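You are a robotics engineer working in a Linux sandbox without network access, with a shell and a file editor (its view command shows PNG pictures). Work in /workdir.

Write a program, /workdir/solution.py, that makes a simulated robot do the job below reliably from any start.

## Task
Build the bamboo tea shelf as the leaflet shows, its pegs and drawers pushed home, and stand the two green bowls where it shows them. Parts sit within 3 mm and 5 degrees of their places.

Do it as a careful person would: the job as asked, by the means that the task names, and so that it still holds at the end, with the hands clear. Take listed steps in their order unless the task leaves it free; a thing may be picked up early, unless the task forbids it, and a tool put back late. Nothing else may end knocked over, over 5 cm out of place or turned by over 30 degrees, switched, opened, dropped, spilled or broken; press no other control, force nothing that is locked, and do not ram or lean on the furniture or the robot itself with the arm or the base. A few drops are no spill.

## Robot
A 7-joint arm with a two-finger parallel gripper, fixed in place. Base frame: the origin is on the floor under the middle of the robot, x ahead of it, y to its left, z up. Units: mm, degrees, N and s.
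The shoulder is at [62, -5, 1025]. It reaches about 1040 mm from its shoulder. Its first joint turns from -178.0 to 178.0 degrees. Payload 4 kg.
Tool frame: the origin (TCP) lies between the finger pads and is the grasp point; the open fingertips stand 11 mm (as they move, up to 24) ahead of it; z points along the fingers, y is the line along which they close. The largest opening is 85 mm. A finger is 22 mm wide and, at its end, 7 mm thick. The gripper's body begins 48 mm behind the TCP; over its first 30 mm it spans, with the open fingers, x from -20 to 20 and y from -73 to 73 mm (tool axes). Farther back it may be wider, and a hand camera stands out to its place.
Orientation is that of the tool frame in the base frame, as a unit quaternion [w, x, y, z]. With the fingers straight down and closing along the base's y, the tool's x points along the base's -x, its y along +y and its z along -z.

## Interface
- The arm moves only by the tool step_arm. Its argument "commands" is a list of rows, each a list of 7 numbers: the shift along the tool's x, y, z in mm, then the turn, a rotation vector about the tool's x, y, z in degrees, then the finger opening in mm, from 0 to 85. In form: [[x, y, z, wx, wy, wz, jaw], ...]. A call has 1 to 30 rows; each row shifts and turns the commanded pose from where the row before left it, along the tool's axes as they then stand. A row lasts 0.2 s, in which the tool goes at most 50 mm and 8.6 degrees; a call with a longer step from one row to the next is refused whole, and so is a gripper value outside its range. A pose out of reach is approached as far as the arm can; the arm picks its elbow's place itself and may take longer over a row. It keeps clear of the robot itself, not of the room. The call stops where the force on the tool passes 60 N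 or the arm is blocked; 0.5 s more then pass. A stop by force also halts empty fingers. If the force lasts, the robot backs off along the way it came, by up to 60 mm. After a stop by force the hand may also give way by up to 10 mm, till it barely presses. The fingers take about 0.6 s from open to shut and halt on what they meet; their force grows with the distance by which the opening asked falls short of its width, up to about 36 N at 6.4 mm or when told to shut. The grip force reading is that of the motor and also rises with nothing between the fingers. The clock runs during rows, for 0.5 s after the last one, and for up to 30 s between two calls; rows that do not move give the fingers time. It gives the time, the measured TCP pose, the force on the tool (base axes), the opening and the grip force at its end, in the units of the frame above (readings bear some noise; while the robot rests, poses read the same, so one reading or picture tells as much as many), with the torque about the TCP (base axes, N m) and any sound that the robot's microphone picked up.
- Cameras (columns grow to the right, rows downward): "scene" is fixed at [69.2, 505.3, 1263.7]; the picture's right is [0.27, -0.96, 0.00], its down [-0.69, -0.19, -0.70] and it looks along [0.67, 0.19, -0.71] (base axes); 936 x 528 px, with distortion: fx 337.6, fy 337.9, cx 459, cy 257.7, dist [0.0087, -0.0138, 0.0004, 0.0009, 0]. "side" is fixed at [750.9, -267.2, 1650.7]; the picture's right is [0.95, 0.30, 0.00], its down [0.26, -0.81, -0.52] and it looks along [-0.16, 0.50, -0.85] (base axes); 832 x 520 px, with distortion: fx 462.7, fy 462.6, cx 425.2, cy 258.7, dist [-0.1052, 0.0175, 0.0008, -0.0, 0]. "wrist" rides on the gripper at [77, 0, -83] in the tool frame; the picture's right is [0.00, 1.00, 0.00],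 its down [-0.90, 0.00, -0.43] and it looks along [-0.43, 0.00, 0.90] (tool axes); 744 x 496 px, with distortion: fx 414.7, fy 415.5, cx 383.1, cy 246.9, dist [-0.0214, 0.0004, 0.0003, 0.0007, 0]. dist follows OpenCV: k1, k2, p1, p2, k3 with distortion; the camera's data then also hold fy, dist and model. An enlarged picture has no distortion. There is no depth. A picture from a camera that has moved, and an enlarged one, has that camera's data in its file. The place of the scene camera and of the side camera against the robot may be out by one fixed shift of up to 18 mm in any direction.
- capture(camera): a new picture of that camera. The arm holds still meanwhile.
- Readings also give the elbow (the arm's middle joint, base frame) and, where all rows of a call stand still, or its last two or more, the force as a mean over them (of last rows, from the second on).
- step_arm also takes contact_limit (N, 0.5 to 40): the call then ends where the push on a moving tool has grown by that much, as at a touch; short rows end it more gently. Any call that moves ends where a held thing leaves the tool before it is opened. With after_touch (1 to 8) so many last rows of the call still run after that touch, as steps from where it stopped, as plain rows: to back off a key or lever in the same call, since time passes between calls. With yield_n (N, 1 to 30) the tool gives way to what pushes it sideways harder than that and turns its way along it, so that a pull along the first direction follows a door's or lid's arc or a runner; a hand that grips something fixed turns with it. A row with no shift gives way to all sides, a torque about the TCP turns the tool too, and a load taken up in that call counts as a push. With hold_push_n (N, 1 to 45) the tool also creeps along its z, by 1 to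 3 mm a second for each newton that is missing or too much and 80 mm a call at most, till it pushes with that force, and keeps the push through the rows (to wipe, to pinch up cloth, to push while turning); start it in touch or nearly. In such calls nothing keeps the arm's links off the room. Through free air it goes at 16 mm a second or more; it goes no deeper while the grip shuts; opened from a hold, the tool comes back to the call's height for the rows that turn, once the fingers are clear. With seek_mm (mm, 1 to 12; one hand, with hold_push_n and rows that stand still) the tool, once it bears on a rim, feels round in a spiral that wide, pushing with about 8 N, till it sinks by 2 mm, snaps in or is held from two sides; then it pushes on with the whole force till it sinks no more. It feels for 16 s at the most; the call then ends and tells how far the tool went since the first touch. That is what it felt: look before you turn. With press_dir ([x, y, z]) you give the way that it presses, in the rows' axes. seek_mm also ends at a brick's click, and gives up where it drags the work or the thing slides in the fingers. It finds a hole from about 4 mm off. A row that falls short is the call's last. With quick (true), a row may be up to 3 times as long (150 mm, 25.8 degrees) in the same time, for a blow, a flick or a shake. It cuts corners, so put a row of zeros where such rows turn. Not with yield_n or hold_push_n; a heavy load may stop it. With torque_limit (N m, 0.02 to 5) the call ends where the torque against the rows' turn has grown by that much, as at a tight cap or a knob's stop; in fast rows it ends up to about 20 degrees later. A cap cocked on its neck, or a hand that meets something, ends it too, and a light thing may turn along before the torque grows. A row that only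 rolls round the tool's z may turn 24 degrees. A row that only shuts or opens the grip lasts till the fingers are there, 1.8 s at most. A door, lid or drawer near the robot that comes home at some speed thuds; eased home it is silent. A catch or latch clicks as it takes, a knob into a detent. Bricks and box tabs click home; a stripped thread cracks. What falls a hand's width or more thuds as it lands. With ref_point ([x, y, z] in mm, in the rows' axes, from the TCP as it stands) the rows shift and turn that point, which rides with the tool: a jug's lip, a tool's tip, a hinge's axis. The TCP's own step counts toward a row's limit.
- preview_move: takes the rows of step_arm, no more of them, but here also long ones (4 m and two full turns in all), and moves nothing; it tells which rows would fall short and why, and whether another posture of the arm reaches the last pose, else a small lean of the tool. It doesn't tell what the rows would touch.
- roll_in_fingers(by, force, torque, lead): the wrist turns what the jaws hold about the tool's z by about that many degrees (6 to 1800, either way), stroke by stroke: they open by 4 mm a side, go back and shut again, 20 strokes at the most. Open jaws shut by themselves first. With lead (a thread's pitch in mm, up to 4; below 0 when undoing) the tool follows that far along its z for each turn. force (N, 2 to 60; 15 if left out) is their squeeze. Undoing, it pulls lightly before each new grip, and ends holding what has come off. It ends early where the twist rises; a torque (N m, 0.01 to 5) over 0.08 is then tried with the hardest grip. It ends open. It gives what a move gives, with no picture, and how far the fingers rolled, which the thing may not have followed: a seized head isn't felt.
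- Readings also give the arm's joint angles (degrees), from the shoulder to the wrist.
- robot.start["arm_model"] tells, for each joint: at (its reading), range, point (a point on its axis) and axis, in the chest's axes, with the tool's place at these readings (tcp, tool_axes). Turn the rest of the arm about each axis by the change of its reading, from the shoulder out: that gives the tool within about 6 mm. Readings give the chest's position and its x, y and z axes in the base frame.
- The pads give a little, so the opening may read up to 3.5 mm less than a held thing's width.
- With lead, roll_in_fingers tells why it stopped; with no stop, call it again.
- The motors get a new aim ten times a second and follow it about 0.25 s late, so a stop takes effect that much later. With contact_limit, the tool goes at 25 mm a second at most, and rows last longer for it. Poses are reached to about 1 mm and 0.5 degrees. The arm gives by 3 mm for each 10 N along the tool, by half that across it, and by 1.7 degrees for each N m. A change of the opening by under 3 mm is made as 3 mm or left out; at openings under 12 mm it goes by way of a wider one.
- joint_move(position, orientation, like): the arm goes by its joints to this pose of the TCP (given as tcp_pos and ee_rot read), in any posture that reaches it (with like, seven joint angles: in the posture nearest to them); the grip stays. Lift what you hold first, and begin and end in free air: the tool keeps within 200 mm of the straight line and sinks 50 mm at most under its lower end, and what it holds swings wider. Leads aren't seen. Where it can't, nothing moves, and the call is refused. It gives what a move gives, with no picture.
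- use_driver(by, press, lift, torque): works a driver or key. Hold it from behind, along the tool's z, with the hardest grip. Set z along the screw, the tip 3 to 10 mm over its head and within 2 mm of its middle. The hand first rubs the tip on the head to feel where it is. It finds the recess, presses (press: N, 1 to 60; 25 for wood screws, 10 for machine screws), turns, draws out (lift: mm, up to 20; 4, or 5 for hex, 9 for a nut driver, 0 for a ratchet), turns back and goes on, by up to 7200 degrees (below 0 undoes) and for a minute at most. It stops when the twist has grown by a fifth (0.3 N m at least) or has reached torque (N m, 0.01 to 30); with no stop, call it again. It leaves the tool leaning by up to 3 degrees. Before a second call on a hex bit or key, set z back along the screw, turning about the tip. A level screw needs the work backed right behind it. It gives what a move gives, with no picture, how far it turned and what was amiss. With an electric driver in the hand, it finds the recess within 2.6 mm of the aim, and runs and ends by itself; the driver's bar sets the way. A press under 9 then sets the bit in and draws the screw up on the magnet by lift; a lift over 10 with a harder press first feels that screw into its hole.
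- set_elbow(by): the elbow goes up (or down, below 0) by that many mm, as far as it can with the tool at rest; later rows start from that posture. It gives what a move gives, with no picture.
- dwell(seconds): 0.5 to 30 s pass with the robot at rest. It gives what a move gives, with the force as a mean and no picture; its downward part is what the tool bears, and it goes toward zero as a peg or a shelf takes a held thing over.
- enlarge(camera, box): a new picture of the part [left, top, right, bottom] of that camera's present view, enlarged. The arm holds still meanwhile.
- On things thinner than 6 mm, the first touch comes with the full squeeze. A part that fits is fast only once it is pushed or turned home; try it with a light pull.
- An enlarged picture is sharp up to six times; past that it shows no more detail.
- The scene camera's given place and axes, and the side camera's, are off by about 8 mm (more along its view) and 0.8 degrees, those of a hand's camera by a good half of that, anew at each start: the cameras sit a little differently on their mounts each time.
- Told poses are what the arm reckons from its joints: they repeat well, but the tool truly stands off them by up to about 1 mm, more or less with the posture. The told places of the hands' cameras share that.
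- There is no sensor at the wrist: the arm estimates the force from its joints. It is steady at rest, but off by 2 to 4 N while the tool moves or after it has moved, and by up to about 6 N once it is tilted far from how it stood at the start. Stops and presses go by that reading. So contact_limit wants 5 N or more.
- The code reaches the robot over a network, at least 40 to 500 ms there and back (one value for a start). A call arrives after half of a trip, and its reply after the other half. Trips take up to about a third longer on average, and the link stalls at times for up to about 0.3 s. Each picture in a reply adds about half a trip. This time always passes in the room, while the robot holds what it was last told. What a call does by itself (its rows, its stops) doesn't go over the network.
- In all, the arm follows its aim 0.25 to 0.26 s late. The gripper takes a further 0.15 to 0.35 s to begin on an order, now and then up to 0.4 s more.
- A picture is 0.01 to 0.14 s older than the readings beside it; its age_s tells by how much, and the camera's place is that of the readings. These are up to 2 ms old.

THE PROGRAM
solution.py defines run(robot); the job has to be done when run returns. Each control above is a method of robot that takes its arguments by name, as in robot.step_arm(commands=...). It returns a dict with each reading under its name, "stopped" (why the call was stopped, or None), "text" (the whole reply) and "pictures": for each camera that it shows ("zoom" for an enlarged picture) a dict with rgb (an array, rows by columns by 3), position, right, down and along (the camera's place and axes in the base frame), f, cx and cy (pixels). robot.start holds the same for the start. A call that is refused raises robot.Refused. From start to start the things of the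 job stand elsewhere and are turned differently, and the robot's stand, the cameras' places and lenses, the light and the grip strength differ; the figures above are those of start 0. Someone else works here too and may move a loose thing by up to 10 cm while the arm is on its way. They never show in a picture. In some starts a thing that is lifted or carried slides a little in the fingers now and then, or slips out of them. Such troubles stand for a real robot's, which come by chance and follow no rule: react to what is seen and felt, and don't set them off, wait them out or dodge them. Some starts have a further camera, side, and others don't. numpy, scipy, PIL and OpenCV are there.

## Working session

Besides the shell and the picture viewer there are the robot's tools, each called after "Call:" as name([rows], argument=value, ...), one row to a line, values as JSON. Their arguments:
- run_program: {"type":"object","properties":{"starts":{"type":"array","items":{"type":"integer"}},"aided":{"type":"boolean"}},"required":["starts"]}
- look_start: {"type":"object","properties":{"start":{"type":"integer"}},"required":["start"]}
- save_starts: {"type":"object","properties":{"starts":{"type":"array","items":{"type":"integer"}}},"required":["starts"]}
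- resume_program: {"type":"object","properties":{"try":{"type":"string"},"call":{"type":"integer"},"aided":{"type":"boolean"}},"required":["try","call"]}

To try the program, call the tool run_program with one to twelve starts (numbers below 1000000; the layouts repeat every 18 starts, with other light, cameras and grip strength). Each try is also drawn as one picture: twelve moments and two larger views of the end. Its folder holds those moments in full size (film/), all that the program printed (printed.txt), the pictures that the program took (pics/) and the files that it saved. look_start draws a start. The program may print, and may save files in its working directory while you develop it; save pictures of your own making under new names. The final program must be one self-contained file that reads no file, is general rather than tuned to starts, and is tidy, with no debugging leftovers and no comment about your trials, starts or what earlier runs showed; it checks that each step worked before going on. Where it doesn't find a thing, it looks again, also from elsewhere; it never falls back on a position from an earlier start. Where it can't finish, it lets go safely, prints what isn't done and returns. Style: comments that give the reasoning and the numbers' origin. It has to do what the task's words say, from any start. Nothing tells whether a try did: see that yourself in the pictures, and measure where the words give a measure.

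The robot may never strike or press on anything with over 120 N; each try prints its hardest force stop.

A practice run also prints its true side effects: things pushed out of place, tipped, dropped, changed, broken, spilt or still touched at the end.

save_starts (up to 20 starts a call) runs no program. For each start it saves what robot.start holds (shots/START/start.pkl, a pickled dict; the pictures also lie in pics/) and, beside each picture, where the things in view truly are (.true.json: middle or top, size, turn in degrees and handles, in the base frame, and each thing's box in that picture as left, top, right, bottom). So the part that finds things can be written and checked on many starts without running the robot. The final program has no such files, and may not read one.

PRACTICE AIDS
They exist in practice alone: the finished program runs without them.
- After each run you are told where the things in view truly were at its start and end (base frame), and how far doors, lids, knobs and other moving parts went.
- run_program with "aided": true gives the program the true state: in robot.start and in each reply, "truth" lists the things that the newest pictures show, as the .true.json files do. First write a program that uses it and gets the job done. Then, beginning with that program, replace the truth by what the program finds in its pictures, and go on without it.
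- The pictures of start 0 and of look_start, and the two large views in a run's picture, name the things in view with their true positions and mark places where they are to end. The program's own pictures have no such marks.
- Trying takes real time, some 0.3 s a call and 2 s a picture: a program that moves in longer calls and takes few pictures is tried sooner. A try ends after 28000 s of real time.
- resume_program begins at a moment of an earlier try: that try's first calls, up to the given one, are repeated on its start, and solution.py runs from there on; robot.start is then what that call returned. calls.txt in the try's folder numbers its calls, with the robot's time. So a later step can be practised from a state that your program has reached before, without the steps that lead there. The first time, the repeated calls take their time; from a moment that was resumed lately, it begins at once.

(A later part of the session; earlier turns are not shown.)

```bash
cd /workdir && cat src/80_build.py
```

```text
# ------------------------------------------------------------------ building

# The slots leave 0.5 mm a side, and the arm scatters by as much, so a tenon may need a few tries. These are
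# the shifts across its thickness and along its width, where chamfers help.
PECKS = [(0, 0), (0.6, 0), (-0.6, 0), (0, 0), (1.1, 0), (-1.1, 0), (0.3, 1), (-0.3, -1), (1.7, 0), (-1.7, 0),
         (0.8, -1.5), (-0.8, 1.5)]
# Likewise up and sideways for what slides in.
PROBES = [(0, 0), (-1, 0), (1, 0), (-2, 0), (-0.5, 1.5), (-0.5, -1.5), (2, 0)]


class Builder(Scout):
    """Takes the parts and builds them in, checking each by the hand's camera."""

    # -------------------------------------------------------------- taking and letting go

    def pick(self, thing, plan):
        """Look at a part from two sides, then take it. False if it lies too differently for the plan."""
        arm, grip = self.arm, plan.grip
        twin = inv(thing.pose) @ plan.start
        tool = self.working = plan.start @ grip.tool
        arm.jaw = 85.0
        views = self.looks([backed(tool, 110) @ shift(*side) for side in ((0, 100), (0, -100), (-70, 0), (70, 0))], 1)
        close = [arm.close_up(view, thing.shape, thing.pose) for view in views]
        self.travel(backed(tool, 80), [tool])
        views.append(arm.look())
        self.check_loose(views, thing.middle, 140)
        if any(t.lost for t in self.things):
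            self.working = None
            raise Trouble(f"the {thing.kind}, or something next to it, is not where it was")
        self.refit(thing, close + [arm.close_up(views[-1], thing.shape, thing.pose)], 1.5)
        if thing.kind == "bowl":
            # Nothing shows how a bowl is turned about its own axis, so that stays as planned.
            thing.pose = thing.pose @ turn(EZ, difference(thing.pose @ twin, plan.start)[5])
        self.source = thing.pose @ twin
        tool = self.source @ grip.tool
        if min(self.room(tool, grip.opening, thing), self.room(tool, grip.width, thing)) < 0.3:
            return False
        arm.jaw = grip.opening
        arm.glide(backed(tool, 60), backed(tool, 40), rest=1)
        if not arm.move(tool, step=5, contact_limit=8):
            if distance(arm.tool, tool)[0] > 3:
                raise Trouble(f"the fingers met something on the way to the {thing.kind}")
            arm.move(backed(arm.aim, 1))
        arm.fingers(0)
        if not grip.width - 4 < arm.gap < grip.width + 3:
            arm.fingers(grip.opening)
            raise Trouble(f"the fingers did not close on the {thing.kind}")
        # Closing, the pads centre the part and turn it square with them.
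        off = difference(arm.tool, tool) * (1, 0, 1, 0, 1, 0)
        self.held, self.grip, self.in_hand = thing, grip, small_pose(off) @ inv(grip.tool)
        # One picture tells little about depth. Now the part still lies as it did, so its height and tilt
        # are known and the picture tells the rest; later it can only have slid down and tilted.
        self.in_hand = self.fit_held(self.picture_of_held()[1], 1.5, 0.05, 0.1)[1]
        arm.glide(raised(arm.aim, 15), step=4)
        arm.glide(raised(arm.aim, 35), step=12)
        return True

    def picture_of_held(self):
        view = self.arm.look()
        return view, self.arm.close_up(view, self.held.shape, view.tool @ self.in_hand)

    def fit_held(self, view, across, down, tilt):
        """Fit the held part, which between the pads can slide across and down, and tilt about the line along
        which they close; a round one turns other ways too. Gives the share of edges seen and its pose."""
        sinking = -view.tool[2, :3]
        pads = shift(z=tip_reach(self.grip.width) - 8) @ turn(EY, np.degrees(np.arctan2(sinking[0], sinking[2])))
        shape = Shape.union([(self.held.shape, inv(pads) @ self.in_hand)])
        other = 2 if self.grip.round else 0.4
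        T, share, _ = fit(shape, view.tool @ pads, [view], [across, 0.5, down, other, tilt, other], self.others(),
                          max(across, down, 2))
        return share, inv(view.tool) @ T @ inv(pads) @ self.in_hand if share >= 0.5 else self.in_hand

    def look_holding(self):
        """A picture, from which the part's pose in the fingers is found anew: it may have slid."""
        view, close = self.picture_of_held()
        share, in_hand = self.fit_held(close, 0.05, 3, 2)
        for reach in (5, 12):
            if share < 0.85:
                share, in_hand = max((share + 0.1, in_hand), self.fit_held(close, reach, reach, 2 * reach), key=lambda f: f[0])
        if in_hand is self.in_hand:
            raise Trouble(f"the {self.held.kind} does not show in the fingers as it should")
        self.in_hand = in_hand
        return view

    def carrying(self, T):
        """The tool's pose that puts the held part at T."""
        return T @ inv(self.in_hand)

    def let_go(self):
        arm, thing = self.arm, self.held
        thing.pose = arm.tool @ self.in_hand
        arm.fingers(self.grip.opening)
        self.held = None
        arm.glide(backed(arm.aim, 25), step=8)
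        arm.glide(backed(arm.aim, 55), rest=1)

    def set_down(self, goal):
        """Stand the held part on a free spot."""
        self.working = self.carrying(goal)
        self.travel(raised(self.working, 35), [self.working])
        self.in_hand = self.fit_held(self.arm.look(), 3, 5, 8)[1]
        self.arm.move(raised(self.carrying(goal), 12), raised(self.carrying(goal), -6), step=3, contact_limit=6)
        self.let_go()

    def fetch(self, step):
        """Take a part for a step, with a grip that lets it be built in."""
        goal = self.plinth.pose @ step.place
        for _ in range(6):
            loose = [t for t in self.things if t.kind == step.kind and t.place is None and not t.lost]
            plans = [(t, *Planner(self, t).plan(goal, step.approach)) for t in loose]
            plans = [p for p in plans if p[1]]
            if not plans:
                raise Trouble(f"no {step.kind} can be taken")
            thing, plan, last = min(plans, key=lambda p: p[1].cost)
            if self.pick(thing, plan):
                if last:
                    # From here on the part's axes are those that it will have in the shelf.
                    twin = inv(plan.goal) @ goal
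                    self.in_hand, self.source = self.in_hand @ twin, self.source @ twin
                    return
                self.set_down(plan.goal)
        raise Trouble(f"no {step.kind} could be taken")

    # -------------------------------------------------------------- putting in

    def home(self, step, views):
        """Where the part has to go, as the pictures show the parts that take it."""
        base = [t for t in self.built() if t.kind in step.base]
        # Under a light push the upper frame rocks along the shelf, by up to 10 mm.
        rocked = np.array([0, 4, 8]) * step.place[0, 0] if step.kind == "peg" else [0]
        fits = [self.fit_built(base, self.plinth.pose @ shift(x), views, [0.7 + (len(rocked) > 1), 0.7, 0.3, 0.05, 0.05, 0.3], 2.5)
                for x in rocked]
        return max(fits, key=lambda f: f[1])[0] @ step.place

    def place(self, step):
        arm, thing = self.arm, self.held
        home = self.plinth.pose @ step.place
        self.working = self.carrying(home @ step.out(step.short))
        # From higher up and to the side, the held part does not hide its place.
        views = []
        for side in ((0, -60, 75), (0, 40, 75), (0, 0, 75)):
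            tool = shift(*self.plinth.pose[:3, :3] @ side) @ self.carrying(home @ step.hover)
            if not views and self.open_to(tool):
                self.travel(tool)
                views = [self.look_holding()]
                self.fit_shelf(views, 6)
        home = self.plinth.pose @ step.place
        self.travel(raised(self.carrying(home @ step.hover), 30), [self.carrying(home @ step.out(step.short))])
        self.look_holding()
        if not arm.move(raised(self.carrying(home @ step.hover), 2 * step.level), step=5, rest=1, contact_limit=7):
            raise Trouble(f"the {thing.kind} met something on the way to its place")
        if not (self.slide_in if step.level else self.lower_in)(step, views):
            raise Trouble(f"the {thing.kind} does not go in")
        self.let_go()
        thing.place = step.place

    def against_home(self, step):
        """The held part's pose in the axes of its home, by a new picture of both."""
        view = self.look_holding()
        self.fit_shelf([view], 5 if step.level else 1.5)
        return inv(self.home(step, [view])) @ view.tool @ self.in_hand

    def lower_in(self, step, views):
        arm, shape = self.arm, self.held.shape
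        for count, nudge in enumerate(PECKS):
            if count % 3 == 0:
                arm.glide(raised(arm.aim, 9 * (count > 0)), rest=1)
                seen = views + [self.look_holding()]
                self.fit_shelf(seen, 2.5)
                home = self.home(step, seen)
            aim = home @ shift(*nudge)
            arm.glide(self.carrying(aim @ step.out(step.engage + 4)), step=4)
            arm.move(self.carrying(aim @ step.out(-3)), step=2, contact_limit=6)
            height = difference(home, arm.tool @ self.in_hand)[2]
            if height < 4.5:
                if step.engage:
                    # 3 mm of the arm's give are about 10 N.
                    arm.move(raised(arm.aim, -3), step=1, rest=1)
                    arm.move(raised(arm.aim, 3), step=1.5, rest=1)
                # A board that rests on a tenon with one end sinks at the fingers all the same.
                if apply(self.against_home(step), shape.corners)[:, 2].max() < shape.hi[2] + 4.5:
                    return True
                height -= 8
            arm.glide(raised(arm.aim, max(3, step.engage + 4 - height)), step=3)
        return False

    def slide_in(self, step, views):
        """The shelf would move before the arm feels it, so a picture has to show that the part has entered."""
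        arm = self.arm
        # A peg that brushes the board takes the upper frame along by up to 10 mm before it slides.
        rock = 9 * (step.kind == "peg")
        for up, aside in PROBES:
            seen = views + [self.look_holding()]
            self.fit_shelf(seen, 3)
            aim = self.home(step, seen) @ shift(*(up * EZ + aside * np.cross(EZ, step.way)))
            before, inside = aim @ step.out(step.engage + 5), aim @ step.out(step.engage - 7 - rock)
            path = [inside]
            if step.kind == "drawer":
                # One corner goes in first, 3 mm clear of its upright, and is then brought up against
                # that, which leaves the other corner all the play.
                skew = shift(51.5, 28) @ turn(EZ, 5) @ shift(-51.5, -28)
                before = before @ shift(-3) @ skew
                path = [inside @ shift(-3) @ skew, inside @ shift(1) @ skew, inside @ shift(1), inside]
            arm.move(self.carrying(before), step=2, rest=1, contact_limit=6)
            arm.move(*map(self.carrying, path), step=1.5, twist=1, rest=1, contact_limit=8)
            if -self.against_home(step)[:3, 3] @ step.way < step.engage - 3.5:
                arm.move(self.carrying(aim @ step.out(step.short - rock / 2)), step=2, rest=1, contact_limit=8)
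                if -self.against_home(step)[:3, 3] @ step.way < step.engage - 11:
                    return True
            depth = difference(aim @ step.hover, arm.aim @ self.in_hand)[:3] @ step.way
            arm.glide(shift(*aim[:3, :3] @ step.way * -depth) @ arm.aim, step=3)
            arm.glide(raised(arm.aim, 2), rest=1)
            views = []
        return False

    # -------------------------------------------------------------- checking and pushing home

    def look_at(self, step):
        """Two pictures of a part's place, from in front of the shelf and from two sides."""
        point = apply(step.place, SHAPES[step.kind].middle)
        front = point + (0, -60 - 30 * (step.kind == "drawer"), 0)
        self.arm.jaw = 85.0
        return self.looks([aimed(self.plinth.pose, at, yaw, tilt, way) for way in (130, 190) for at, yaw, tilt in (
            (front, 90, 0), (front, 270, 0), (point, 180, 30), (front, 120, 20), (front, 240, 20), (point, 0, 0))], 2)

    def measure(self, thing, step, views):
        """How far a built part is from home, as a shift and a turn; None if it does not show there."""
        home = self.plinth.pose @ step.place
        starts = [home @ shift(*(-by * step.way)) for by in (np.arange(0, step.engage, 5) if step.level else [0])]
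        fits = [fit(thing.shape, T, views, [2, 2, 1, 1.5, 1.5, 2], self.others(thing), 3.5) for T in starts]
        T, share, count = max(fits, key=lambda f: f[1] * f[2] / (f[2] + 10))
        if share < 0.45 and count >= 20:
            return None
        thing.pose = T
        return difference(home, T)

    def easiest(self, options, *leave_out):
        """Of some (pose, stations) for the tool, the one that is easiest for the arm."""
        costs = self.awkward(np.array([tool for tool, _ in options]))
        costs = [c + self.tight(*option, *leave_out) if c < 6 else np.inf for c, option in zip(costs, options)]
        if not np.isfinite(min(costs)):
            raise Trouble("the hand finds no room to push")
        self.working = options[np.argmin(costs)][0]
        return self.working

    def squeeze_peg(self, step, left):
        """Pinch the peg's head and the tenon together over the shaft; so the frame bears none of the push."""
        arm, opening = self.arm, min(37 + 2 * left, 85)
        options = []
        for yaw, tilt in itertools.product((90, 270), (0, 10, -10, 20, -20)):
            # The head's end and the tenon's far face will be 25 mm apart; the shaft is 8 mm high.
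            tips = shift(-2.5, 0, 10.5 + 4 * np.sin(np.radians(abs(tilt)))) @ turn(EZ, yaw) @ turn(EY, tilt) @ DOWN
            tool = self.plinth.pose @ step.place @ backed(tips, tip_reach(opening))
            options.append((tool, [(backed(tool, way), opening) for way in (0, 40)]))
        tool = self.easiest(options, *[t for t in self.built() if t.kind == "peg"])
        arm.jaw = opening
        self.travel(backed(tool, 40), [tool])
        if not arm.move(tool, step=3, contact_limit=6):
            raise Trouble("the fingers met something on the way to the peg")
        # The fingertips reach further as they close, so the hand backs off by as much.
        for gap in np.linspace(opening, 25, int((opening - 25) / 6) + 2)[1:]:
            arm.jaw = gap
            arm.move(backed(tool, tip_reach(gap) - tip_reach(opening)), rest=1)
        arm.fingers(0)
        arm.fingers(max(arm.gap, 25) + 12)
        arm.glide(backed(arm.aim, 45), step=10)

    def push_drawer(self, drawer, step, left, further):
        """Push the knob with the shut fingers, to where it is when the drawer's front is flush."""
        arm, home = self.arm, self.plinth.pose @ step.place
        options = []
        for tilt, roll in itertools.product(range(10, 60, 10), (0, 90, 180, 270)):
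            tool = turn(EX, tilt) @ turn(EZ, roll) @ DOWN
            points = apply(tool, hand_points(0))
            lowest = points[:, 2].min()
            front = points[(np.abs(points[:, 0]) < 7) & (points[:, 2] < lowest + 14)]
            lead = front[front[:, 1].argmax()]
            tool = home @ shift(0, further - 45 - lead[1], 21 - lead[2]) @ tool
            start = shift(*home[:3, 1] * -(left + further + 8)) @ tool
            options.append((tool, [(tool, 0), (start, 0), (raised(start, 50), 0)]))
        tool = self.easiest(options, drawer)
        start = shift(*home[:3, 1] * -(left + further + 8)) @ tool
        arm.jaw = 0.0
        self.travel(raised(start, 50), [start, tool])
        if not arm.move(start, step=5, contact_limit=7):
            raise Trouble("the fingers met something on the way to the drawer")
        arm.move(tool, step=2, rest=1, contact_limit=10)
        arm.glide(shift(*home[:3, 1] * -25) @ arm.aim, step=6)
        arm.glide(raised(arm.aim, 50))

    def settle(self, thing, step):
        """See that a part is at its place, and push a peg or a drawer till it is home."""
        for pushes in range(4):
            views = self.look_at(step) if step.level else [self.arm.look()]
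            self.fit_shelf(views, 5)
            off = self.measure(thing, step, views)
            left = 0.0 if off is None or not step.level else -off[:3] @ step.way
            if off is None or np.linalg.norm(off[:3] + left * step.way) > 2.5 + 0.08 * left or (
                    np.linalg.norm(off[3:5] if thing.kind == "bowl" else off[3:]) > 4 + 0.2 * left):
                thing.place, thing.lost = None, off is None
                raise Trouble(f"the {thing.kind} is not at its place")
            if not step.level or (left < 1.2 and pushes):
                return
            if thing.kind == "peg":
                self.squeeze_peg(step, max(left, 0))
            else:
                self.push_drawer(thing, step, left, 0.5 + 0.7 * pushes)
        raise Trouble(f"the {thing.kind} does not go home")
```

```bash
cd /workdir && cat src/30_vision.py
```

```text
# ------------------------------------------------------------------ pictures

class Lens:
    """What a camera's pictures share: the correction of its told place and axes, and its colour cast."""

    def __init__(self):
        self.fix, self.cast = np.eye(4), np.zeros(2)

    def balance(self, views):
        """The brighter half of a picture from high up is mostly the grey table."""
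        self.cast = np.median([np.median(v.hue[v.brightness > np.median(v.brightness)], 0) for v in views], 0)


class View:
    """One picture with its camera. A hand camera's view also knows the tool's pose and the fingers."""

    def __init__(self, picture, lens, tool=None, gap=None):
        self.rgb = np.ascontiguousarray(picture["rgb"][:, :, :3])
        self.height, self.width = self.rgb.shape[:2]
        self.f = np.array([picture["f"], picture.get("fy", picture["f"])], float)
        self.centre = np.array([picture["cx"], picture["cy"]], float)
        self.dist = np.array(picture.get("dist", np.zeros(5)), float)
        axes = np.array([picture["right"], picture["down"], picture["along"]], float).T
        self.told = pose(Rotation.from_matrix(axes).as_matrix(), picture["position"])
        self.lens, self.tool = lens, tool
        self.fingers = None if gap is None else finger_shape(gap)
        self.smooth = cv2.GaussianBlur(self.rgb.astype(np.float32), (0, 0), 0.7)
        self.brightness = self.smooth.mean(2)

    def hue(self):
        """Red against blue, and green against both, as log ratios, which shade hardly changes."""
        return np.log(self.smooth + 6) @ np.float32([[1, -0.5], [0, 1], [-1, -0.5]])

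    def showing(self, colours):
        """The pixels of any of these colours. Grey lies within 0.12 and 0.03 of the cast; the limits are
        midway between it and the parts' hues, and gloss inside a part counts as the part."""
        warm, green = np.moveaxis(self.hue - self.lens.cast, 2, 0)
        wood = (warm > 0.25) | ((warm > 0.03) & (green < -0.022) & (warm - 3 * green > 0.15))
        kinds = {BAMBOO: (warm > 0.22) & (green > -0.01), WALNUT: wood & (green < 0), BRASS: wood,
                 GREEN: (green - 0.3 * warm > 0.065) & (warm < 0.2) & (self.brightness > 18)}
        mask = np.any([kinds[c] for c in set(colours)], 0).astype(np.uint8)
        mask = cv2.morphologyEx(mask, cv2.MORPH_OPEN, np.ones((3, 3)))
        return ndimage.binary_fill_holes(cv2.morphologyEx(mask, cv2.MORPH_CLOSE, np.ones((3, 3))))

    def covered(self, things):
        """The pixels on the fingers and on the given shapes at their poses."""
        mask = np.zeros((self.height, self.width), np.uint8)
        for shape, T in things + ([(self.fingers, self.tool)] if self.fingers else []):
            for piece in shape.pieces:
                local = apply(inv(self.pose) @ T, piece)
                if local[:, 2].max() > 10:
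                    cv2.fillConvexPoly(mask, cv2.convexHull(np.int32(np.round(self.pixels(local)))), 1)
        return mask

    def edge_distances(self):
        """For each of eight directions, how far each pixel is from an edge that runs about that way."""
        image = np.uint8(60 * np.log(self.smooth / 8 + 1))
        edge = cv2.Canny(image, 14, 30, L2gradient=True) > 0
        dx, dy = (cv2.Sobel(image, cv2.CV_32F, *order) for order in ((1, 0), (0, 1)))
        across = np.arctan2(2 * np.sum(dx * dy, 2), np.sum(dx * dx - dy * dy, 2)) * 4 / np.pi
        return np.array([cv2.distanceTransform(np.uint8(~(edge & (np.abs((across - k) % 8 - 4) < 0.9))), cv2.DIST_L2, 3)
                         for k in range(8)]).astype(np.float16)

    @property
    def pose(self):
        return self.told @ self.lens.fix

    def pixels(self, local):
        """Pixels of points given in the camera's axes."""
        x, y = (local[..., :2] / np.maximum(local[..., 2:], 1.0)).clip(-2, 2).T
        k1, k2, p1, p2, k3 = self.dist
        r2 = x * x + y * y
        k = 1 + r2 * (k1 + r2 * (k2 + r2 * k3))
        bent = np.array([x * k + 2 * p1 * x * y + p2 * (r2 + 2 * x * x), y * k + p1 * (r2 + 2 * y * y) + 2 * p2 * x * y])
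        return bent.T * self.f + self.centre

    def project(self, points):
        return self.pixels(apply(inv(self.pose), points))

    def inside(self, pixels, margin=0):
        return ((pixels >= margin) & (pixels <= np.array([self.width, self.height]) - 1 - margin)).all(-1)

    def rays(self, pixels):
        K = np.array([[self.f[0], 0, self.centre[0]], [0, self.f[1], self.centre[1]], [0, 0, 1]])
        flat = cv2.undistortPoints(np.asarray(pixels, float).reshape(-1, 1, 2), K, self.dist).reshape(-1, 2)
        return np.c_[flat, np.ones(len(flat))] @ self.pose[:3, :3].T

    def on_level(self, pixels, z):
        rays, eye = self.rays(pixels), self.pose[:3, 3]
        return eye + rays * ((z - eye[2]) / np.minimum(rays[:, 2], -1e-3))[:, None]

    def sample(self, image, pixels):
        shape = pixels.shape[:-1]
        grid = pixels.reshape(shape[0], -1, 2).astype(np.float32)
        out = cv2.remap(image, grid, None, cv2.INTER_LINEAR, borderMode=cv2.BORDER_REPLICATE)
        return out.reshape(shape + image.shape[2:])


class Edges:
    """The edge points of a shape that one view should show, and the picture's edges near them."""

    def __init__(self, view, shape, T, others, reach):
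        self.view, self.shape = view, shape
        eye_world = view.pose[:3, 3]
        eye = apply(inv(T), eye_world)
        sight = eye - shape.points
        outline = np.sum(sight * shape.normal_a, 1) * np.sum(sight * shape.normal_b, 1) < 0
        local = apply(inv(view.pose) @ T, shape.points)
        keep = (outline | ~shape.facet) & (local[:, 2] > 20) & view.inside(view.pixels(local), 3)
        index = np.flatnonzero(keep)
        index = index[~shape.blocks(shape.points[index], eye)]
        for other, place, grow in others + ([(view.fingers, view.tool, 1.5)] if view.fingers else []):
            back = inv(place)
            index = index[~other.blocks(apply(back @ T, shape.points[index]), apply(back, eye_world), grow)]
        self.points, self.count = shape.points[index], len(index)
        if not self.count:
            return
        self.outline, self.hollow = outline[index], shape.hollow[index]
        self.at = view.project(apply(T, self.points))
        step = view.project(apply(T, self.points + 0.5 * shape.along[index])) - self.at
        self.scale = view.f[0] / local[index, 2]
        self.tangent = unit(step)
        self.normal = self.tangent[:, ::-1] * (1, -1)
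        # An edge seen end on has no direction, and two that nearly coincide blur into one.
        self.weight = np.where(self.hollow, 0.3, 1.0) * (np.linalg.norm(step, axis=1) > 0.1 * self.scale)
        i, j = cKDTree(self.at).query_pairs(3 + 1.5 * self.scale.mean(), output_type="ndarray").T
        apart = np.abs(np.sum((self.at[i] - self.at[j]) * self.normal[i], 1))
        twin = (apart < 3) & (np.abs(np.sum(self.normal[i] * self.normal[j], 1)) > 0.95) & (
            np.linalg.norm(np.cross(self.points[i] - self.points[j], shape.along[index[i]]), axis=1) > 1.0)
        crowded = np.zeros(self.count, bool)
        crowded[i[twin]] = crowded[j[twin]] = True
        self.weight *= np.where(crowded, np.where(self.outline, 0.4, 0.1), 1.0)
        self._search(reach)

    def _search(self, reach):
        """Find the colour steps across each edge point: offsets (px) and strengths (0 to 1)."""
        offsets = np.arange(-reach - 1.5, reach + 1.51, 0.5)
        beside = np.array([-1.5, 0, 1.5])
        grid = (self.at[:, None, None] + offsets[None, :, None, None] * self.normal[:, None, None]
                + beside[None, None, :, None] * self.tangent[:, None, None])
        profile = self.view.sample(self.view.smooth, grid).mean(2)
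        change = profile[:, 2:] - profile[:, :-2]
        # Shadows and gloss change the brightness alone, so a change of hue counts for more.
        grey = change.mean(2, keepdims=True)
        slope = np.sqrt(grey[..., 0] ** 2 + 4 * np.mean((change - grey) ** 2, 2))
        left, mid, right = slope[:, :-2], slope[:, 1:-1], slope[:, 2:]
        peak = (mid > left) & (mid >= right)
        place = offsets[2:-2] + 0.25 * (left - right) / np.minimum(left - 2 * mid + right, -1e-6)
        level = mid / (0.03 * profile.mean(2)[:, 2:-2] + 1.5)
        strength = np.where(peak, level ** 2 / (1 + level ** 2), 0)
        strength *= np.sqrt(mid / np.maximum(mid.max(1, keepdims=True), 1e-6))
        best = np.argsort(-strength, 1)[:, :5]
        self.found = np.take_along_axis(place, best, 1)
        self.strength = np.take_along_axis(strength, best, 1)

    def offset(self, T, fix=None):
        """How far across its edge each point has moved with the shape at T."""
        camera = self.view.pose if fix is None else self.view.told @ fix
        return np.sum((self.view.pixels(apply(inv(camera) @ T, self.points)) - self.at) * self.normal, 1)

    def pull(self, offset, sigma):
        """Each point's way to the picture's edges within about sigma, and its trust in that."""
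        miss = self.found - offset[:, None]
        like = self.strength * np.exp(-0.5 * (miss / sigma) ** 2)
        total = like.sum(1)
        return (like * miss).sum(1) / np.maximum(total, 1e-9), self.weight * total / (total + 0.15)


def slopes(function, size, step=0.01):
    base = function(np.zeros(size))
    return base, np.array([(function(step * e) - base) / step for e in np.eye(size)]).T


def fit(shape, start, views, spread, others=(), reach=6.0, lens=None):
    """Move a shape till its edges lie on the pictures' edges.

    spread: how far it may be from `start` (three shifts, three turns; its own axes).
    reach: how far (mm) the edges are looked for at first.
    lens: if given, that camera's mounting is fitted too.
    Returns the pose, the share of its edges that was found, and their number.
    """
    T, others = start.copy(), list(others)
    prior = 1 / np.r_[spread, ([6] * 3 + [1] * 3) if lens else []] ** 2
    size, sets = len(prior), []
    while True:
        sets = []
        for view in views:
            scale = view.f[0] / max(60, np.linalg.norm(apply(T, shape.middle) - view.pose[:3, 3]))
            pixels = max(2.5, reach * scale)
            edges = Edges(view, shape, T, others, pixels)
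            if edges.count >= 8:
                def moved(d, e=edges):
                    return e.offset(T @ small_pose(d[:6]), lens.fix @ small_pose(d[6:]) if lens else None)
                sets.append((edges, pixels, slopes(moved, size)[1]))
        if not sets:
            return T, 0.0, 0
        sofar = np.r_[difference(start, T), difference(np.eye(4), lens.fix) if lens else []]
        d = np.zeros(size)
        for narrow in (0.6, 0.6, 0.45, 0.45, 0.3, 0.3):
            A, b = np.diag(prior), -prior * (sofar + d)
            for edges, pixels, J in sets:
                sigma = max(0.8, narrow * pixels)
                way, trust = edges.pull(J @ d, sigma)
                # Points along one edge share their errors: about eight count as one.
                w = trust / (8 * (0.5 * sigma) ** 2)
                A, b = A + J.T @ (J * w[:, None]), b + J.T @ (w * way)
            d += np.linalg.solve(A, b)
        T = T @ small_pose(d[:6])
        if lens:
            lens.fix = lens.fix @ small_pose(d[6:])
        if reach < 0.7:
            break
        reach *= 0.55
    found = total = 0.0
    for edges, pixels, J in sets:
        close = np.abs(edges.found - (J @ d)[:, None]) < np.maximum(1.0, 0.5 * edges.scale)[:, None]
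        found += np.sum(edges.weight * (close * edges.strength > 0.3).any(1))
        total += edges.weight.sum()
    return T, found / max(total, 1e-6), int(total)


# ------------------------------------------------------------------ finding things

def spaced(points, count):
    """The indices of some of the points, spread as widely as they can be."""
    chosen, apart = [], np.linalg.norm(points - points.mean(0), axis=1)
    for _ in range(min(count, len(points))):
        chosen.append(int(apart.argmax()))
        way = np.linalg.norm(points - points[chosen[-1]], axis=1)
        apart = np.minimum(apart, way) if len(chosen) > 1 else way
    return chosen


def carve(views, colours, known, lo, hi, step):
    """A grid over a box of space: how many views see these colours at each cell; -1 if any sees another.

    Pixels on things that are known already say nothing either way.
    """
    cells = np.stack(np.meshgrid(*[np.arange(a, b, step) for a, b in zip(lo, hi)], indexing="ij"), -1)
    votes = np.zeros(cells.shape[:3], np.int8)
    flat, cells, alive = votes.reshape(-1), cells.reshape(-1, 3), np.arange(votes.size)
    for view in views:
        local = apply(inv(view.pose), cells[alive])
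        pixels = view.pixels(local)
        seen = (local[:, 2] > 30) & view.inside(pixels)
        if not seen.any():
            continue
        x, y = np.int32(np.round(pixels[seen])).T
        slack = 0.8 * step * view.f[0] / local[seen, 2]
        covered = cv2.distanceTransform(1 - view.covered(known), cv2.DIST_L2, 3) < 4
        right = view.showing(colours) & ~covered
        near = cv2.distanceTransform(np.uint8(~right), cv2.DIST_L2, 3)[y, x] < slack
        mute = cv2.distanceTransform(np.uint8(~covered), cv2.DIST_L2, 3)[y, x] < slack
        index = alive[seen]
        flat[index[near]] += 1
        flat[index[~near & ~mute]] = -1
        alive = alive[flat[alive] >= 0]
    return votes


def edge_scores(shape, turns, which, places, views, blur):
    """How well the edges of a shape, turned by turns[which] about its middle at `places`, lie on the pictures'."""
    plain = np.flatnonzero(~shape.hollow & ~shape.facet)
    pick = plain[spaced(shape.points[plain], 70)]
    points, along, a, b = (np.einsum("tij,nj->tni", turns, v[pick]) for v in (
        shape.points - shape.middle, shape.along, shape.normal_a, shape.normal_b))
    good, total = np.zeros(len(places)), np.zeros(len(places))
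    for view in views:
        R, eye = view.pose[:3, :3], view.pose[:3, 3]
        rows = np.flatnonzero(view.inside(view.project(places)) & ((places - eye) @ R[:, 2] > 50))
        if not len(rows):
            continue
        t = which[rows]
        sight = points[t] + (places[rows] - eye)[:, None]
        facing = (np.sum(sight * a[t], 2) < 0) | (np.sum(sight * b[t], 2) < 0)
        local, way = (sight @ R).reshape(-1, 3), (along[t] @ R).reshape(-1, 3)
        pixels = view.pixels(local)
        x, y = np.int32(np.round(pixels)).clip(0, (view.width - 1, view.height - 1)).T
        run = way[:, :2] - local[:, :2] * (way[:, 2] / local[:, 2])[:, None]
        direction = np.int32(np.round(np.arctan2(run[:, 1], run[:, 0]) * 8 / np.pi)) % 8
        miss = np.float32(view.edge_distances[direction, y, x]) * local[:, 2] / view.f[0]
        counts = facing & (view.inside(pixels) & (view.covered([])[y, x] == 0)).reshape(facing.shape)
        good[rows] += np.sum(counts * np.exp(-0.5 * (miss / blur) ** 2).reshape(facing.shape), 1)
        total[rows] += counts.sum(1)
    return good / (total + 20)


def guesses(kind, rests, views, known, lo, hi, step=4.0):
    """Likely poses, the best first, for a part whose lowest point lies in the box from lo to hi."""
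    shape = SHAPES[kind]
    rim = shape.radius + 2 * step
    origin = np.array(lo) - (rim, rim, 2 * step)
    votes = carve(views, shape.colours, known, origin, np.array(hi) + (rim, rim, 2 * rim), step)
    cells = np.argwhere(votes >= min(2, len(views)))
    core = np.vstack([v - np.clip(0.4 * (v - v.mean(0)), -4, 4) for v in shape.pieces]) - shape.middle
    core = core[spaced(core, 20)]
    count = int(2 * np.pi * shape.radius / step)
    turns, which, places = [], [], []
    for rest in rests:
        foot = origin + step * cells + (0, 0, apply(rest, shape.corners - shape.middle)[:, 2].min())
        fitting = cells[((foot > np.array(lo) - step / 2) & (foot < np.array(hi) + step / 2)).all(1)]
        for yaw in np.arange(count) * 360 / count:
            R = (turn(EZ, yaw) @ rest)[:3, :3]
            # Two of the twenty points may miss, as at a slot or in a glare; half must be seen.
            left, wrong, right = fitting, np.zeros(len(fitting)), np.zeros(len(fitting))
            for offset in np.int32(np.round(core @ R.T / step)):
                vote = votes[tuple((left + offset).T)]
                wrong, right = wrong + (vote < 0), right + (vote > 0)
                left, wrong, right = left[wrong <= 2], wrong[wrong <= 2], right[wrong <= 2]
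            left = left[right > len(core) / 2]
            which += [len(turns)] * len(left)
            places.append(origin + step * left)
            turns.append(R)
    if not which:
        return []
    some = np.random.default_rng(0).permutation(len(which))[:12000]
    turns, which, places = np.array(turns), np.array(which)[some], np.vstack(places)[some]
    scores = edge_scores(shape, turns, which, places, views, 0.6 * step)
    found = []
    while len(found) < 16 and scores.max() > 0.15:
        best = scores.argmax()
        found.append(pose(turns[which[best]], places[best]) @ shift(*-shape.middle))
        # Poses that differ by little, or only by a twin turn, would end in the same fit.
        alike = np.max([np.einsum("tij,ij->t", turns, (found[-1] @ twin)[:3, :3]) for twin in TWINS.get(kind, [SAME])], 0) > 2.8
        scores[alike[which] & (np.linalg.norm(places - places[best], axis=1) < 0.3 * shape.radius + 2 * step)] = 0
    return found


def best_views(views, point, count):
    """The views that have a point nearest and most nearly in their middle."""
    local = np.array([apply(inv(v.pose), point) for v in views])
    cost = np.linalg.norm(local, axis=1) ** 3 / np.maximum(local[:, 2], 1) ** 2
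    return [views[i] for i in np.argsort(cost)[:count] if views[i].inside(views[i].project(point), -60)]


def find(kind, rests, views, known, lo, hi, step=4.0):
    """The best fit of a part in a box of space: its pose and the share of its edges that was seen."""
    shape, best = SHAPES[kind], (None, 0.0)
    for T in guesses(kind, rests, views, [(s, at) for s, at, _ in known], lo, hi, step)[:5]:
        near = best_views(views, apply(T, shape.middle), 4)
        T, share, count = fit(shape, T, near, [2 * step] * 3 + [400 / shape.radius] * 3, known, 1.5 * step)
        share *= count / (count + 10)
        if share > best[1]:
            best = T, share
    return best
```

```bash
cd /workdir && cat dev/debug.py dev/exp4.py dev/resume.py dev/build.sh dev/log.sh dev/lib.py dev/t_plan.py; ls runs runs/015*; du -sh runs; df -h /workdir | tail -1
```

```text
import pickle, os, time as _time, builtins
_log=open('log.txt','w')
def log(*a): builtins.print(*a,file=_log,flush=True)
def print(*a): log(*a); builtins.print(*a)
_fit=fit; _count=[0]; _quiet=[False]
def _overlay(view,shape,T,others):
    im=view.rgb.copy(); e=Edges(view,shape,T,list(others),3)
    if e.count:
        for a,w in zip(e.at,e.weight): cv2.circle(im,(int(a[0]*16),int(a[1]*16)),10,(255,0,0) if w>0.5 else (0,120,255),-1,cv2.LINE_AA,4)
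    return im
def fit(shape,start,views,spread,others=(),reach=6.0,lens=None,**kw):
    import sys
    T,s,n=_fit(shape,start,views,spread,others,reach,lens,**kw)
    f=sys._getframe(1); who=f.f_code.co_name
    if who=='fit_built': who=f.f_back.f_code.co_name
    if views and who not in ('find',):
        name=next((k for k,v in SHAPES.items() if v is shape),'').replace(' ','_')
        _count[0]+=1
        log(f'   fit{_count[0]:03d} {who} {name} at {np.round(T[:3,3],1)} moved {np.round(difference(start,T),1)} share {s:.2f} n {n} pic {getattr(views[-1],"call",0)}')
        if not _quiet[0]:
            os.makedirs('fits',exist_ok=True)
            cv2.imwrite(f'fits/{_count[0]:03d}.jpg',_overlay(views[-1],shape,T,others)[:,:,::-1],[1,85])
    return T,s,n
class Spy:
    def __init__(s,r): s._r=r; s.start=r.start; s.Refused=r.Refused; s.n=0; s.log=open('moves.txt','w'); s.truths=open('truths.pkl','wb')
    def __getattr__(s,k):
        f=getattr(s._r,k)
        def g(**kw):
            s.n+=1
            try: r=f(**kw)
            except s.Refused as e:
                log(f'   [{s.n}] REFUSED',k,e); raise
            extra=[l for l in r['text'].split('\n') if not l.startswith(('time_s','tcp_pos','ee_rot','contact_force','wrist_torque','finger_gap','gripper_force','joint angles','elbow','chest','joints allow','taken','every row','stopped in row','mean force')) and 'times; it has' not in l]
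            if extra: log(f'   [{s.n}] {k}:',extra)
            if r.get('stopped'): log(f'   [{s.n}] STOP',r['stopped'] if 'as much as was asked' not in r['stopped'] else 'touch')
            s.log.write(f"{s.n} {k} rows={len(kw.get('commands',[]))} { {a:b for a,b in kw.items() if a in ('contact_limit','hold_push_n','seek_mm')} } t={r.get('time_s')} p={r.get('tcp_pos')} q={r.get('ee_rot')} F={r.get('contact_force')} M={r.get('wrist_torque')} gap={r.get('finger_gap')} gf={r.get('gripper_force')} j={r.get('joint angles')} {'STOP' if r.get('stopped') else ''}\n"); s.log.flush()
            if 'truth' in r and k=='capture': s.truth=r['truth']; pickle.dump((s.n,r['truth']),s.truths); s.truths.flush()
            return r
        return g
_look=Arm.look
def _look2(self,box=None):
    v=_look(self,box); v.call=self.robot.n; return v
Arm.look=_look2
_wl=Builder.against_home
def _wl2(self,step):
    r=_wl(self,step); log('   way_left',np.round(difference(SAME,r),1),'F',self.arm.force); return r
Builder.against_home=_wl2
np.set_printoptions(precision=2,suppress=True,linewidth=200)
_ms=Builder.measure
def _ms2(self,thing,step,views):
    r=_ms(self,thing,step,views); log('   MEASURE',thing.kind,None if r is None else np.round(r,1)); return r
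Builder.measure=_ms2

def save_state(B,k):
    pickle.dump(dict(kin={k:v for k,v in B.arm.kinematics.__dict__.items()},fix=B.arm.lens.fix,cast=B.arm.lens.cast,table=B.table,aim=B.arm.aim,jaw=B.arm.jaw,things=[(t.kind,t.pose,t.place,t.lost) for t in B.things]),open(f'state{k}.pkl','wb'))
def load_state(robot,path):
    d=pickle.load(open(path,'rb'))
    if not isinstance(d,dict):
        st=pickle.load(open('/workdir/shots/0/start.pkl','rb'))
        d=dict(kin=Kinematics(st).__dict__,fix=d[0],cast=d[1],table=d[2],aim=d[3],jaw=d[4],things=[t+(False,) for t in d[5]])
    init=Kinematics.__init__; Kinematics.__init__=lambda s,_: s.__dict__.update(d['kin'])
    B=Builder(robot); Kinematics.__init__=init
    B.arm.lens.fix,B.arm.lens.cast,B.table,B.arm.aim,B.arm.jaw=d['fix'],d['cast'],d['table'],d['aim'],d['jaw']
    for kind,T,place,lost in d['things']:
        t=Thing(kind,T); t.lost=lost
        if place is not None: t.place=SAME if kind=='plinth' else next(s.place for s in STEPS if s.kind==kind and np.allclose(s.place,place))
        B.things.append(t)
    B.plinth=B.things[0]
    return B
def run(robot):
    robot=Spy(robot); _quiet[0]=True; t0=_time.time()
    if RESUME: B=load_state(robot,f'/workdir/runs/{RESUME[0]}/state{RESUME[1]}.pkl'); robot.n=RESUME[2]
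    else:
        B=Builder(robot); B.survey()
        print('survey',robot.n,round(_time.time()-t0),difference(SAME,B.arm.lens.fix),[t.kind for t in B.things if t.lost or t.kind in FIXTURES])
    _quiet[0]=False
    for k,st in enumerate(STEPS):
        if RESUME and k<RESUME[1]: continue
        log('STEP',k,st.kind,robot.n); save_state(B,k)
        try:
            B.fetch(st); log('  grip',np.round(B.grip.tool[:3,3]),B.grip.width,np.round(B.grip.tool[:3,0],1))
            th=B.held
            B.place(st); B.settle(th,st)
        except Trouble as e:
            print('TROUBLE',k,e,robot.n); return
RESUME=('013_start0',7,253)
#!/bin/bash
cd /workdir; cat src/*.py "$@" > solution.py; python3 -m py_compile solution.py && echo built; date
#!/bin/bash
# compact view of a log: dev/log.sh run [from-regex] [lines]
awk "/${2:-STEP}/,0" /workdir/runs/$1/log.txt | grep -vE "${4:-refit|measure |home  at}" | sed -E 's/ at \[[^]]*\]//; s/ +/ /g; s/\[ /[/g; s/moved //; s/share //; s/-0\. /0 /g; s/-0\.\]/0]/g' | cut -c1-120 | head -${3:-80}
import glob,pickle,sys
for f in sorted(glob.glob('/workdir/src/*.py')): exec(compile(open(f).read(),f,'exec'),globals())
def q2T(q,p): return pose(Rotation.from_quat([q[1],q[2],q[3],q[0]]).as_matrix(),p)
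def loadv(path,lens,gap=85):
    pic,tr,p,q=pickle.load(open(path+'.pkl','rb'))
    return View(pic,lens,q2T(q,p),gap)
def overlay(view,items,scale=1,others=(),res=False):
    im=cv2.resize(view.rgb,None,fx=scale,fy=scale,interpolation=cv2.INTER_CUBIC)
    for k,(sh,T) in enumerate(items):
        e=Edges(view,sh,T,list(others)+[(s,t,0.0) for j,(s,t) in enumerate(items) if j!=k],4)
        if not e.count: continue
        for a,w in zip(e.at,e.weight):
            c=((a+0.5)*scale-0.5)*16
            cv2.circle(im,(int(c[0]),int(c[1])),14,(255,0,0) if w>0.5 else (0,120,255),-1,cv2.LINE_AA,4)
    return im
def save(path,ims,cols=2):
    h=max(i.shape[0] for i in ims);w=max(i.shape[1] for i in ims)
    M=np.zeros((h*((len(ims)+cols-1)//cols),w*cols,3),np.uint8)
    for k,i in enumerate(ims): M[k//cols*h:k//cols*h+i.shape[0],k%cols*w:k%cols*w+i.shape[1]]=i
    cv2.imwrite(path,M[:,:,::-1])
def edge_report(views,shape,T,others=(),reach=1.5):
    """least squares shift of every straight model edge, in mm"""
    acc={}
    for v in views:
        sc=v.f[0]/np.linalg.norm(apply(T,shape.middle)-v.pose[:3,3])
        e=Edges(v,shape,T,list(others),max(3,reach*sc))
        if not e.count: continue
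        way=e.found[np.arange(e.count),np.argmax(e.strength*np.exp(-0.5*(e.found/(max(2,0.7*reach*sc)))**2),1)]
        J=np.array([e.offset(T@shift(*(0.01*a)))/0.01 for a in np.eye(3)]).T
        idx=cKDTree(shape.points).query(e.points)[1]
        for k,i in enumerate(idx):
            ax=np.argmax(np.abs(shape.along[i]))
            if abs(shape.along[i][ax])<0.999 or e.weight[k]<0.25 or e.strength[k].max()<0.3: continue
            key=(ax,)+tuple(np.round(np.delete(shape.points[i],ax),2))
            acc.setdefault(key,{}).setdefault(id(v),[]).append(np.r_[np.delete(J[k],ax),way[k]]/e.scale[k])
    for key in sorted(acc):
        rows=np.array([np.median(r,0) for r in acc[key].values() if len(r)>=3])
        if not len(rows): continue
        A=rows[:,:2];x=np.linalg.solve(A.T@A+0.03*np.eye(2),A.T@rows[:,2])
        n=[a for i,a in enumerate('xyz') if i!=key[0]]
        print(f"along {'xyz'[key[0]]}: {n[0]}={key[1]:7.2f}{x[0]:+.2f} {n[1]}={key[2]:7.2f}{x[1]:+.2f} views {len(rows)} rms {np.sqrt(np.mean((A@x-rows[:,2])**2)):.2f}")
np.set_printoptions(precision=2,suppress=True,linewidth=160)
import json
def loadp(path,lens,gap=None):
    d=json.load(open(path+'.json')); d['rgb']=cv2.imread(path+'.png')[:,:,::-1]
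    v=View(d,lens,gap=gap)
    if 'wrist' in path or 'zoom' in path: v.tool=v.told@inv(CAMERA_IN_TOOL)
    return v
def rectify(v,T,u0,u1,w0,w1,s=8,grid=5):
    """plane z=0 of T, x right, y up"""
    U,W=np.meshgrid(np.arange(u0,u1,1/s),np.arange(w1,w0,-1/s))
    P=apply(T,np.c_[U.ravel(),W.ravel(),np.zeros(U.size)])
    im=v.sample(v.rgb,v.project(P).reshape(U.shape+(2,))).copy()
    for u in range(int(np.ceil(u0/grid))*grid,int(u1),grid):
        for w in range(int(np.ceil(w0/grid))*grid,int(w1),grid):
            c=(int((u-u0)*s),int((w1-w)*s)); cv2.circle(im,c,1,(255,0,0) if (u%10==0 and w%10==0) else (0,0,255),-1)
    for w in range(int(np.ceil(w0/10))*10,int(w1),10): cv2.putText(im,str(w),(0,int((w1-w)*s)+4),0,0.45,(255,255,255))
    return im
import os
KIND={'shelf plinth':'plinth','short upright':'short upright','tall upright':'tall upright','long shelf board':'long board','short shelf board':'short board','locking peg':'peg','small tea drawer':'drawer','celadon tea bowl':'bowl'}
def survey(s,run='012',fixed=True):
    D=f'/workdir/runs/{run}_start{s}/'
    fix,P,truth=pickle.load(open(D+'state.pkl','rb')); L=Lens()
    if fixed: L.fix=fix
    W=sorted(f[:-4] for f in os.listdir(D+'pics') if f.endswith('wrist.png'))
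    return [loadp(D+'pics/'+w,L,85) for w in W],P,truth
def true_things(truth):
    return [(KIND[t['name']],shift(*t['centre'])@turn(EZ,t['yaw'])@shift(*-SHAPES[KIND[t['name']]].middle),t['tilt']) for t in truth if t['name'] in KIND]
STARTS=[0,2,4,6,7,8,13,16,17]
exec(open('/workdir/dev/lib.py').read())
import time
class R: pass
def scene(s):
    r=R(); r.start=pickle.load(open(f'/workdir/shots/{s}/start.pkl','rb'))
    fix,P,truth=pickle.load(open(f'/workdir/runs/012_start{s}/state.pkl','rb'))
    B=Bench(r); B.table=730.0
    for k,T,tilt in true_things(truth):
        if tilt>3: T=raised(T,0)
        B.things.append(Thing(k,T))
    for t in truth:
        T=shift(*t['centre'])@turn(EZ,t['yaw'])
        if t['name']=='shelf leaflet': B.things.append(Thing('leaflet',T@shift(0,-t['size'][1]/2,-t['size'][2]/2)))
        if 'parts board' in t['name']:
            T[2,3]=730; B.things.append(Thing('mat' if 'second' in t['name'] else 'rack',T))
    return B
def approach(step):
    return step.approach
    if not step.level: return [step.out(step.engage+15),SAME]
    return [shift(z=30)@step.out(step.engage+6),shift(z=.7)@step.out(step.engage+6),shift(z=.7)@step.out(step.short)]
def show(p):
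    g=p.grip; return f"c{p.cost:.1f} w{g.width:.0f} at{np.round(g.tool[:3,3]).astype(int).tolist()} lean{180-lean(p.start@g.tool):.0f}/{180-lean(p.goal@g.tool):.0f} cam{np.round(g.tool[:3,0],1).tolist()}"
if __name__=='__main__':
  for s in ([int(a) for a in sys.argv[1:]] or STARTS):
    B=scene(s); pl=[t for t in B.things if t.kind=='plinth'][0]; pl.place=SAME
    print('start',s,[t.kind for t in B.things if t.kind in FIXTURES])
    for st in STEPS:
        t0=time.time(); th=[t for t in B.things if t.kind==st.kind and t.place is None][0]
        out=[]
        for k in range(3):
            p,last=Planner(B,th).plan(pl.pose@st.place,approach(st))
            out.append(show(p) if p else 'NONE')
            if last or not p: break
            th.pose=p.goal
        if len(sys.argv)>1 or st.kind in('drawer',) or 'NONE' in out or len(out)>1 or p.cost>2: print('  ',st.kind,' -> '.join(out),f'{time.time()-t0:.0f}s')
        th.pose=pl.pose@st.place; th.place=st.place
runs:
002_start1
003_start1
004_start1
005_start1
006_start1
007_start1
008_start1
009_start1
010_start0
010_start2
010_start3
010_start4
011_start0
012_start0
012_start13
012_start16
012_start17
012_start2
012_start4
012_start6
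012_start7
012_start8
013_start0
014_start0
015_start0

runs/015_start0:
calls.txt
film
film.png
fits
log.txt
moves.txt
pics
printed.txt
solution.py
state10.pkl
state7.pkl
state8.pkl
state9.pkl
truths.pkl
572M	runs
/dev/vda        252G  2.1G   80G   3% /
```

```bash
cd /workdir && tail -12 runs/015_start0/calls.txt | cut -c1-220; tail -12 runs/015_start0/moves.txt | cut -c1-260; tail -15 runs/015_start0/log.txt | cut -c1-400; grep -n "STEP" runs/015_start0/log.txt
```

```text
428 874.5 s capture
429 875.2 s preview_move
430 877.4 s step_arm
431 877.8 s capture
432 880.3 s step_arm
433 882.9 s step_arm
434 884.4 s step_arm
435 884.9 s capture
436 886.9 s step_arm
437 888.5 s step_arm
438 889.3 s preview_move
439 891.8 s step_arm
428 capture rows=0 {} t=None p=None q=None F=None M=None gap=None gf=None j=None 
429 preview_move rows=4 {} t=None p=None q=None F=None M=None gap=None gf=None j=None 
430 step_arm rows=6 {} t=877.4 p=[821.4, 182.5, 857.8] q=[0.163, -0.391, 0.903, 0.075] F=[-0.8, 1.0, -0.8] M=[-0.25, -0.12, -0.01] gap=85.2 gf=0.1 j=[16.1, 67.3, 32.7, 33.5, -46.6, 70.8, -128.2] 
431 capture rows=0 {} t=None p=None q=None F=None M=None gap=None gf=None j=None 
432 step_arm rows=3 {} t=880.3 p=[831.1, 193.0, 819.7] q=[0.166, -0.395, 0.901, 0.075] F=[-1.1, -0.3, -0.1] M=[-0.12, -0.11, 0.01] gap=19.9 gf=0.1 j=[16.1, 71.4, 31.9, 31.1, -47.0, 68.2, -128.4] 
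433 step_arm rows=8 {'contact_limit': 8} t=882.9 p=[841.2, 203.5, 782.2] q=[0.166, -0.395, 0.901, 0.075] F=[0.3, -0.3, 0.0] M=[-0.06, 0.04, 0.02] gap=19.9 gf=0.1 j=[15.5, 76.5, 31.6, 25.5, -47.1, 67.4, -130.6] 
434 step_arm rows=1 {} t=884.4 p=[841.2, 203.6, 782.3] q=[0.167, -0.395, 0.9, 0.075] F=[-1.0, 0.6, 1.0] M=[-0.27, -0.12, -0.01] gap=4.0 gf=32.2 j=[15.5, 76.4, 31.6, 25.7, -47.1, 67.3, -130.5] 
435 capture rows=0 {} t=None p=None q=None F=None M=None gap=None gf=None j=None 
436 step_arm rows=4 {} t=886.9 p=[840.8, 203.4, 797.7] q=[0.166, -0.395, 0.901, 0.075] F=[-1.7, 0.7, -2.0] M=[-0.15, -0.19, -0.1] gap=4.0 gf=32.2 j=[15.3, 75.5, 31.7, 24.9, -46.7, 68.9, -131.3] 
437 step_arm rows=3 {} t=888.5 p=[840.8, 203.3, 832.7] q=[0.163, -0.394, 0.901, 0.076] F=[-1.2, -0.5, -1.7] M=[-0.02, -0.11, 0.03] gap=4.0 gf=32.1 j=[14.3, 74.5, 32.0, 19.9, -45.7, 73.9, -134.3] 
438 preview_move rows=25 {} t=None p=None q=None F=None M=None gap=None gf=None j=None 
439 step_arm rows=6 {} t=891.8 p=[839.2, 202.7, 910.0] q=[0.167, -0.393, 0.901, 0.076] F=[0.0, 1.1, -2.3] M=[-0.2, 0.01, 0.05] gap=4.0 gf=32.2 j=[10.3, 75.0, 35.7, 2.2, -48.4, 86.6, -142.9] 
   fit116 measure drawer at [443.1 378.2 749.1] moved [ 1.6 -0.6 -1.1 -0.6 -1.2  0. ] share 0.27 n 574 pic 424
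   fit117 measure drawer at [443.3 378.2 750.2] moved [ 1.8  4.5 -0.   5.2 -1.3  0.3] share 0.38 n 508 pic 424
   fit118 measure drawer at [440.4 372.4 749.3] moved [ 1.6  3.  -0.9  2.8 -1.1  0.1] share 0.21 n 595 pic 424
   fit119 measure drawer at [437.6 366.7 748.8] moved [ 1.5  1.7 -1.5 -1.6 -0.9 -0.1] share 0.17 n 647 pic 424
   fit120 measure drawer at [433.4 359.1 748.3] moved [ 0.8 -1.9 -1.9 -2.2 -0.8 -0.1] share 0.18 n 777 pic 424
   fit121 measure drawer at [433.3 357.8 748.8] moved [ 1.3  1.8 -1.5  1.5 -1.5 -0.7] share 0.27 n 790 pic 424
   MEASURE drawer [-0.3 -0.9  0.7 -1.4  1.4  0.7]
STEP 10 drawer 424
   fit122 refit drawer at [872.4 164.2 732.5] moved [-0.2 -1.1 -0.6 -0.2 -0.   0.4] share 0.80 n 739 pic 428
   fit123 refit drawer at [872.4 164.3 732.5] moved [ 0. -0. -0. -0. -0.  0.] share 0.80 n 738 pic 431
   fit124 fit_held  at [844.9 208.2 767.6] moved [-0.   0.2 -0.   0.4  0.1  0.4] share 0.78 n 277 pic 435
   [438] preview_move: ['would fall short: row 1 (row 1: joint 4 at its end (1 is at the shoulder); short by 55.0 mm and 0.0 degrees; another posture of the arm reaches the last pose)']
   [439] step_arm: ['out of reach, approached as far as the arm can: row 3 (row 3: joint 4 at its end (1 is at the shoulder); short by 23.0 mm and 0.0 degrees)']
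   [440] REFUSED joint_move it found no way there; nothing moved
TROUBLE 10 the arm found no way: it found no way there; nothing moved 440
1:STEP 7 peg 253
47:STEP 8 peg 315
93:STEP 9 drawer 375
140:STEP 10 drawer 424
```

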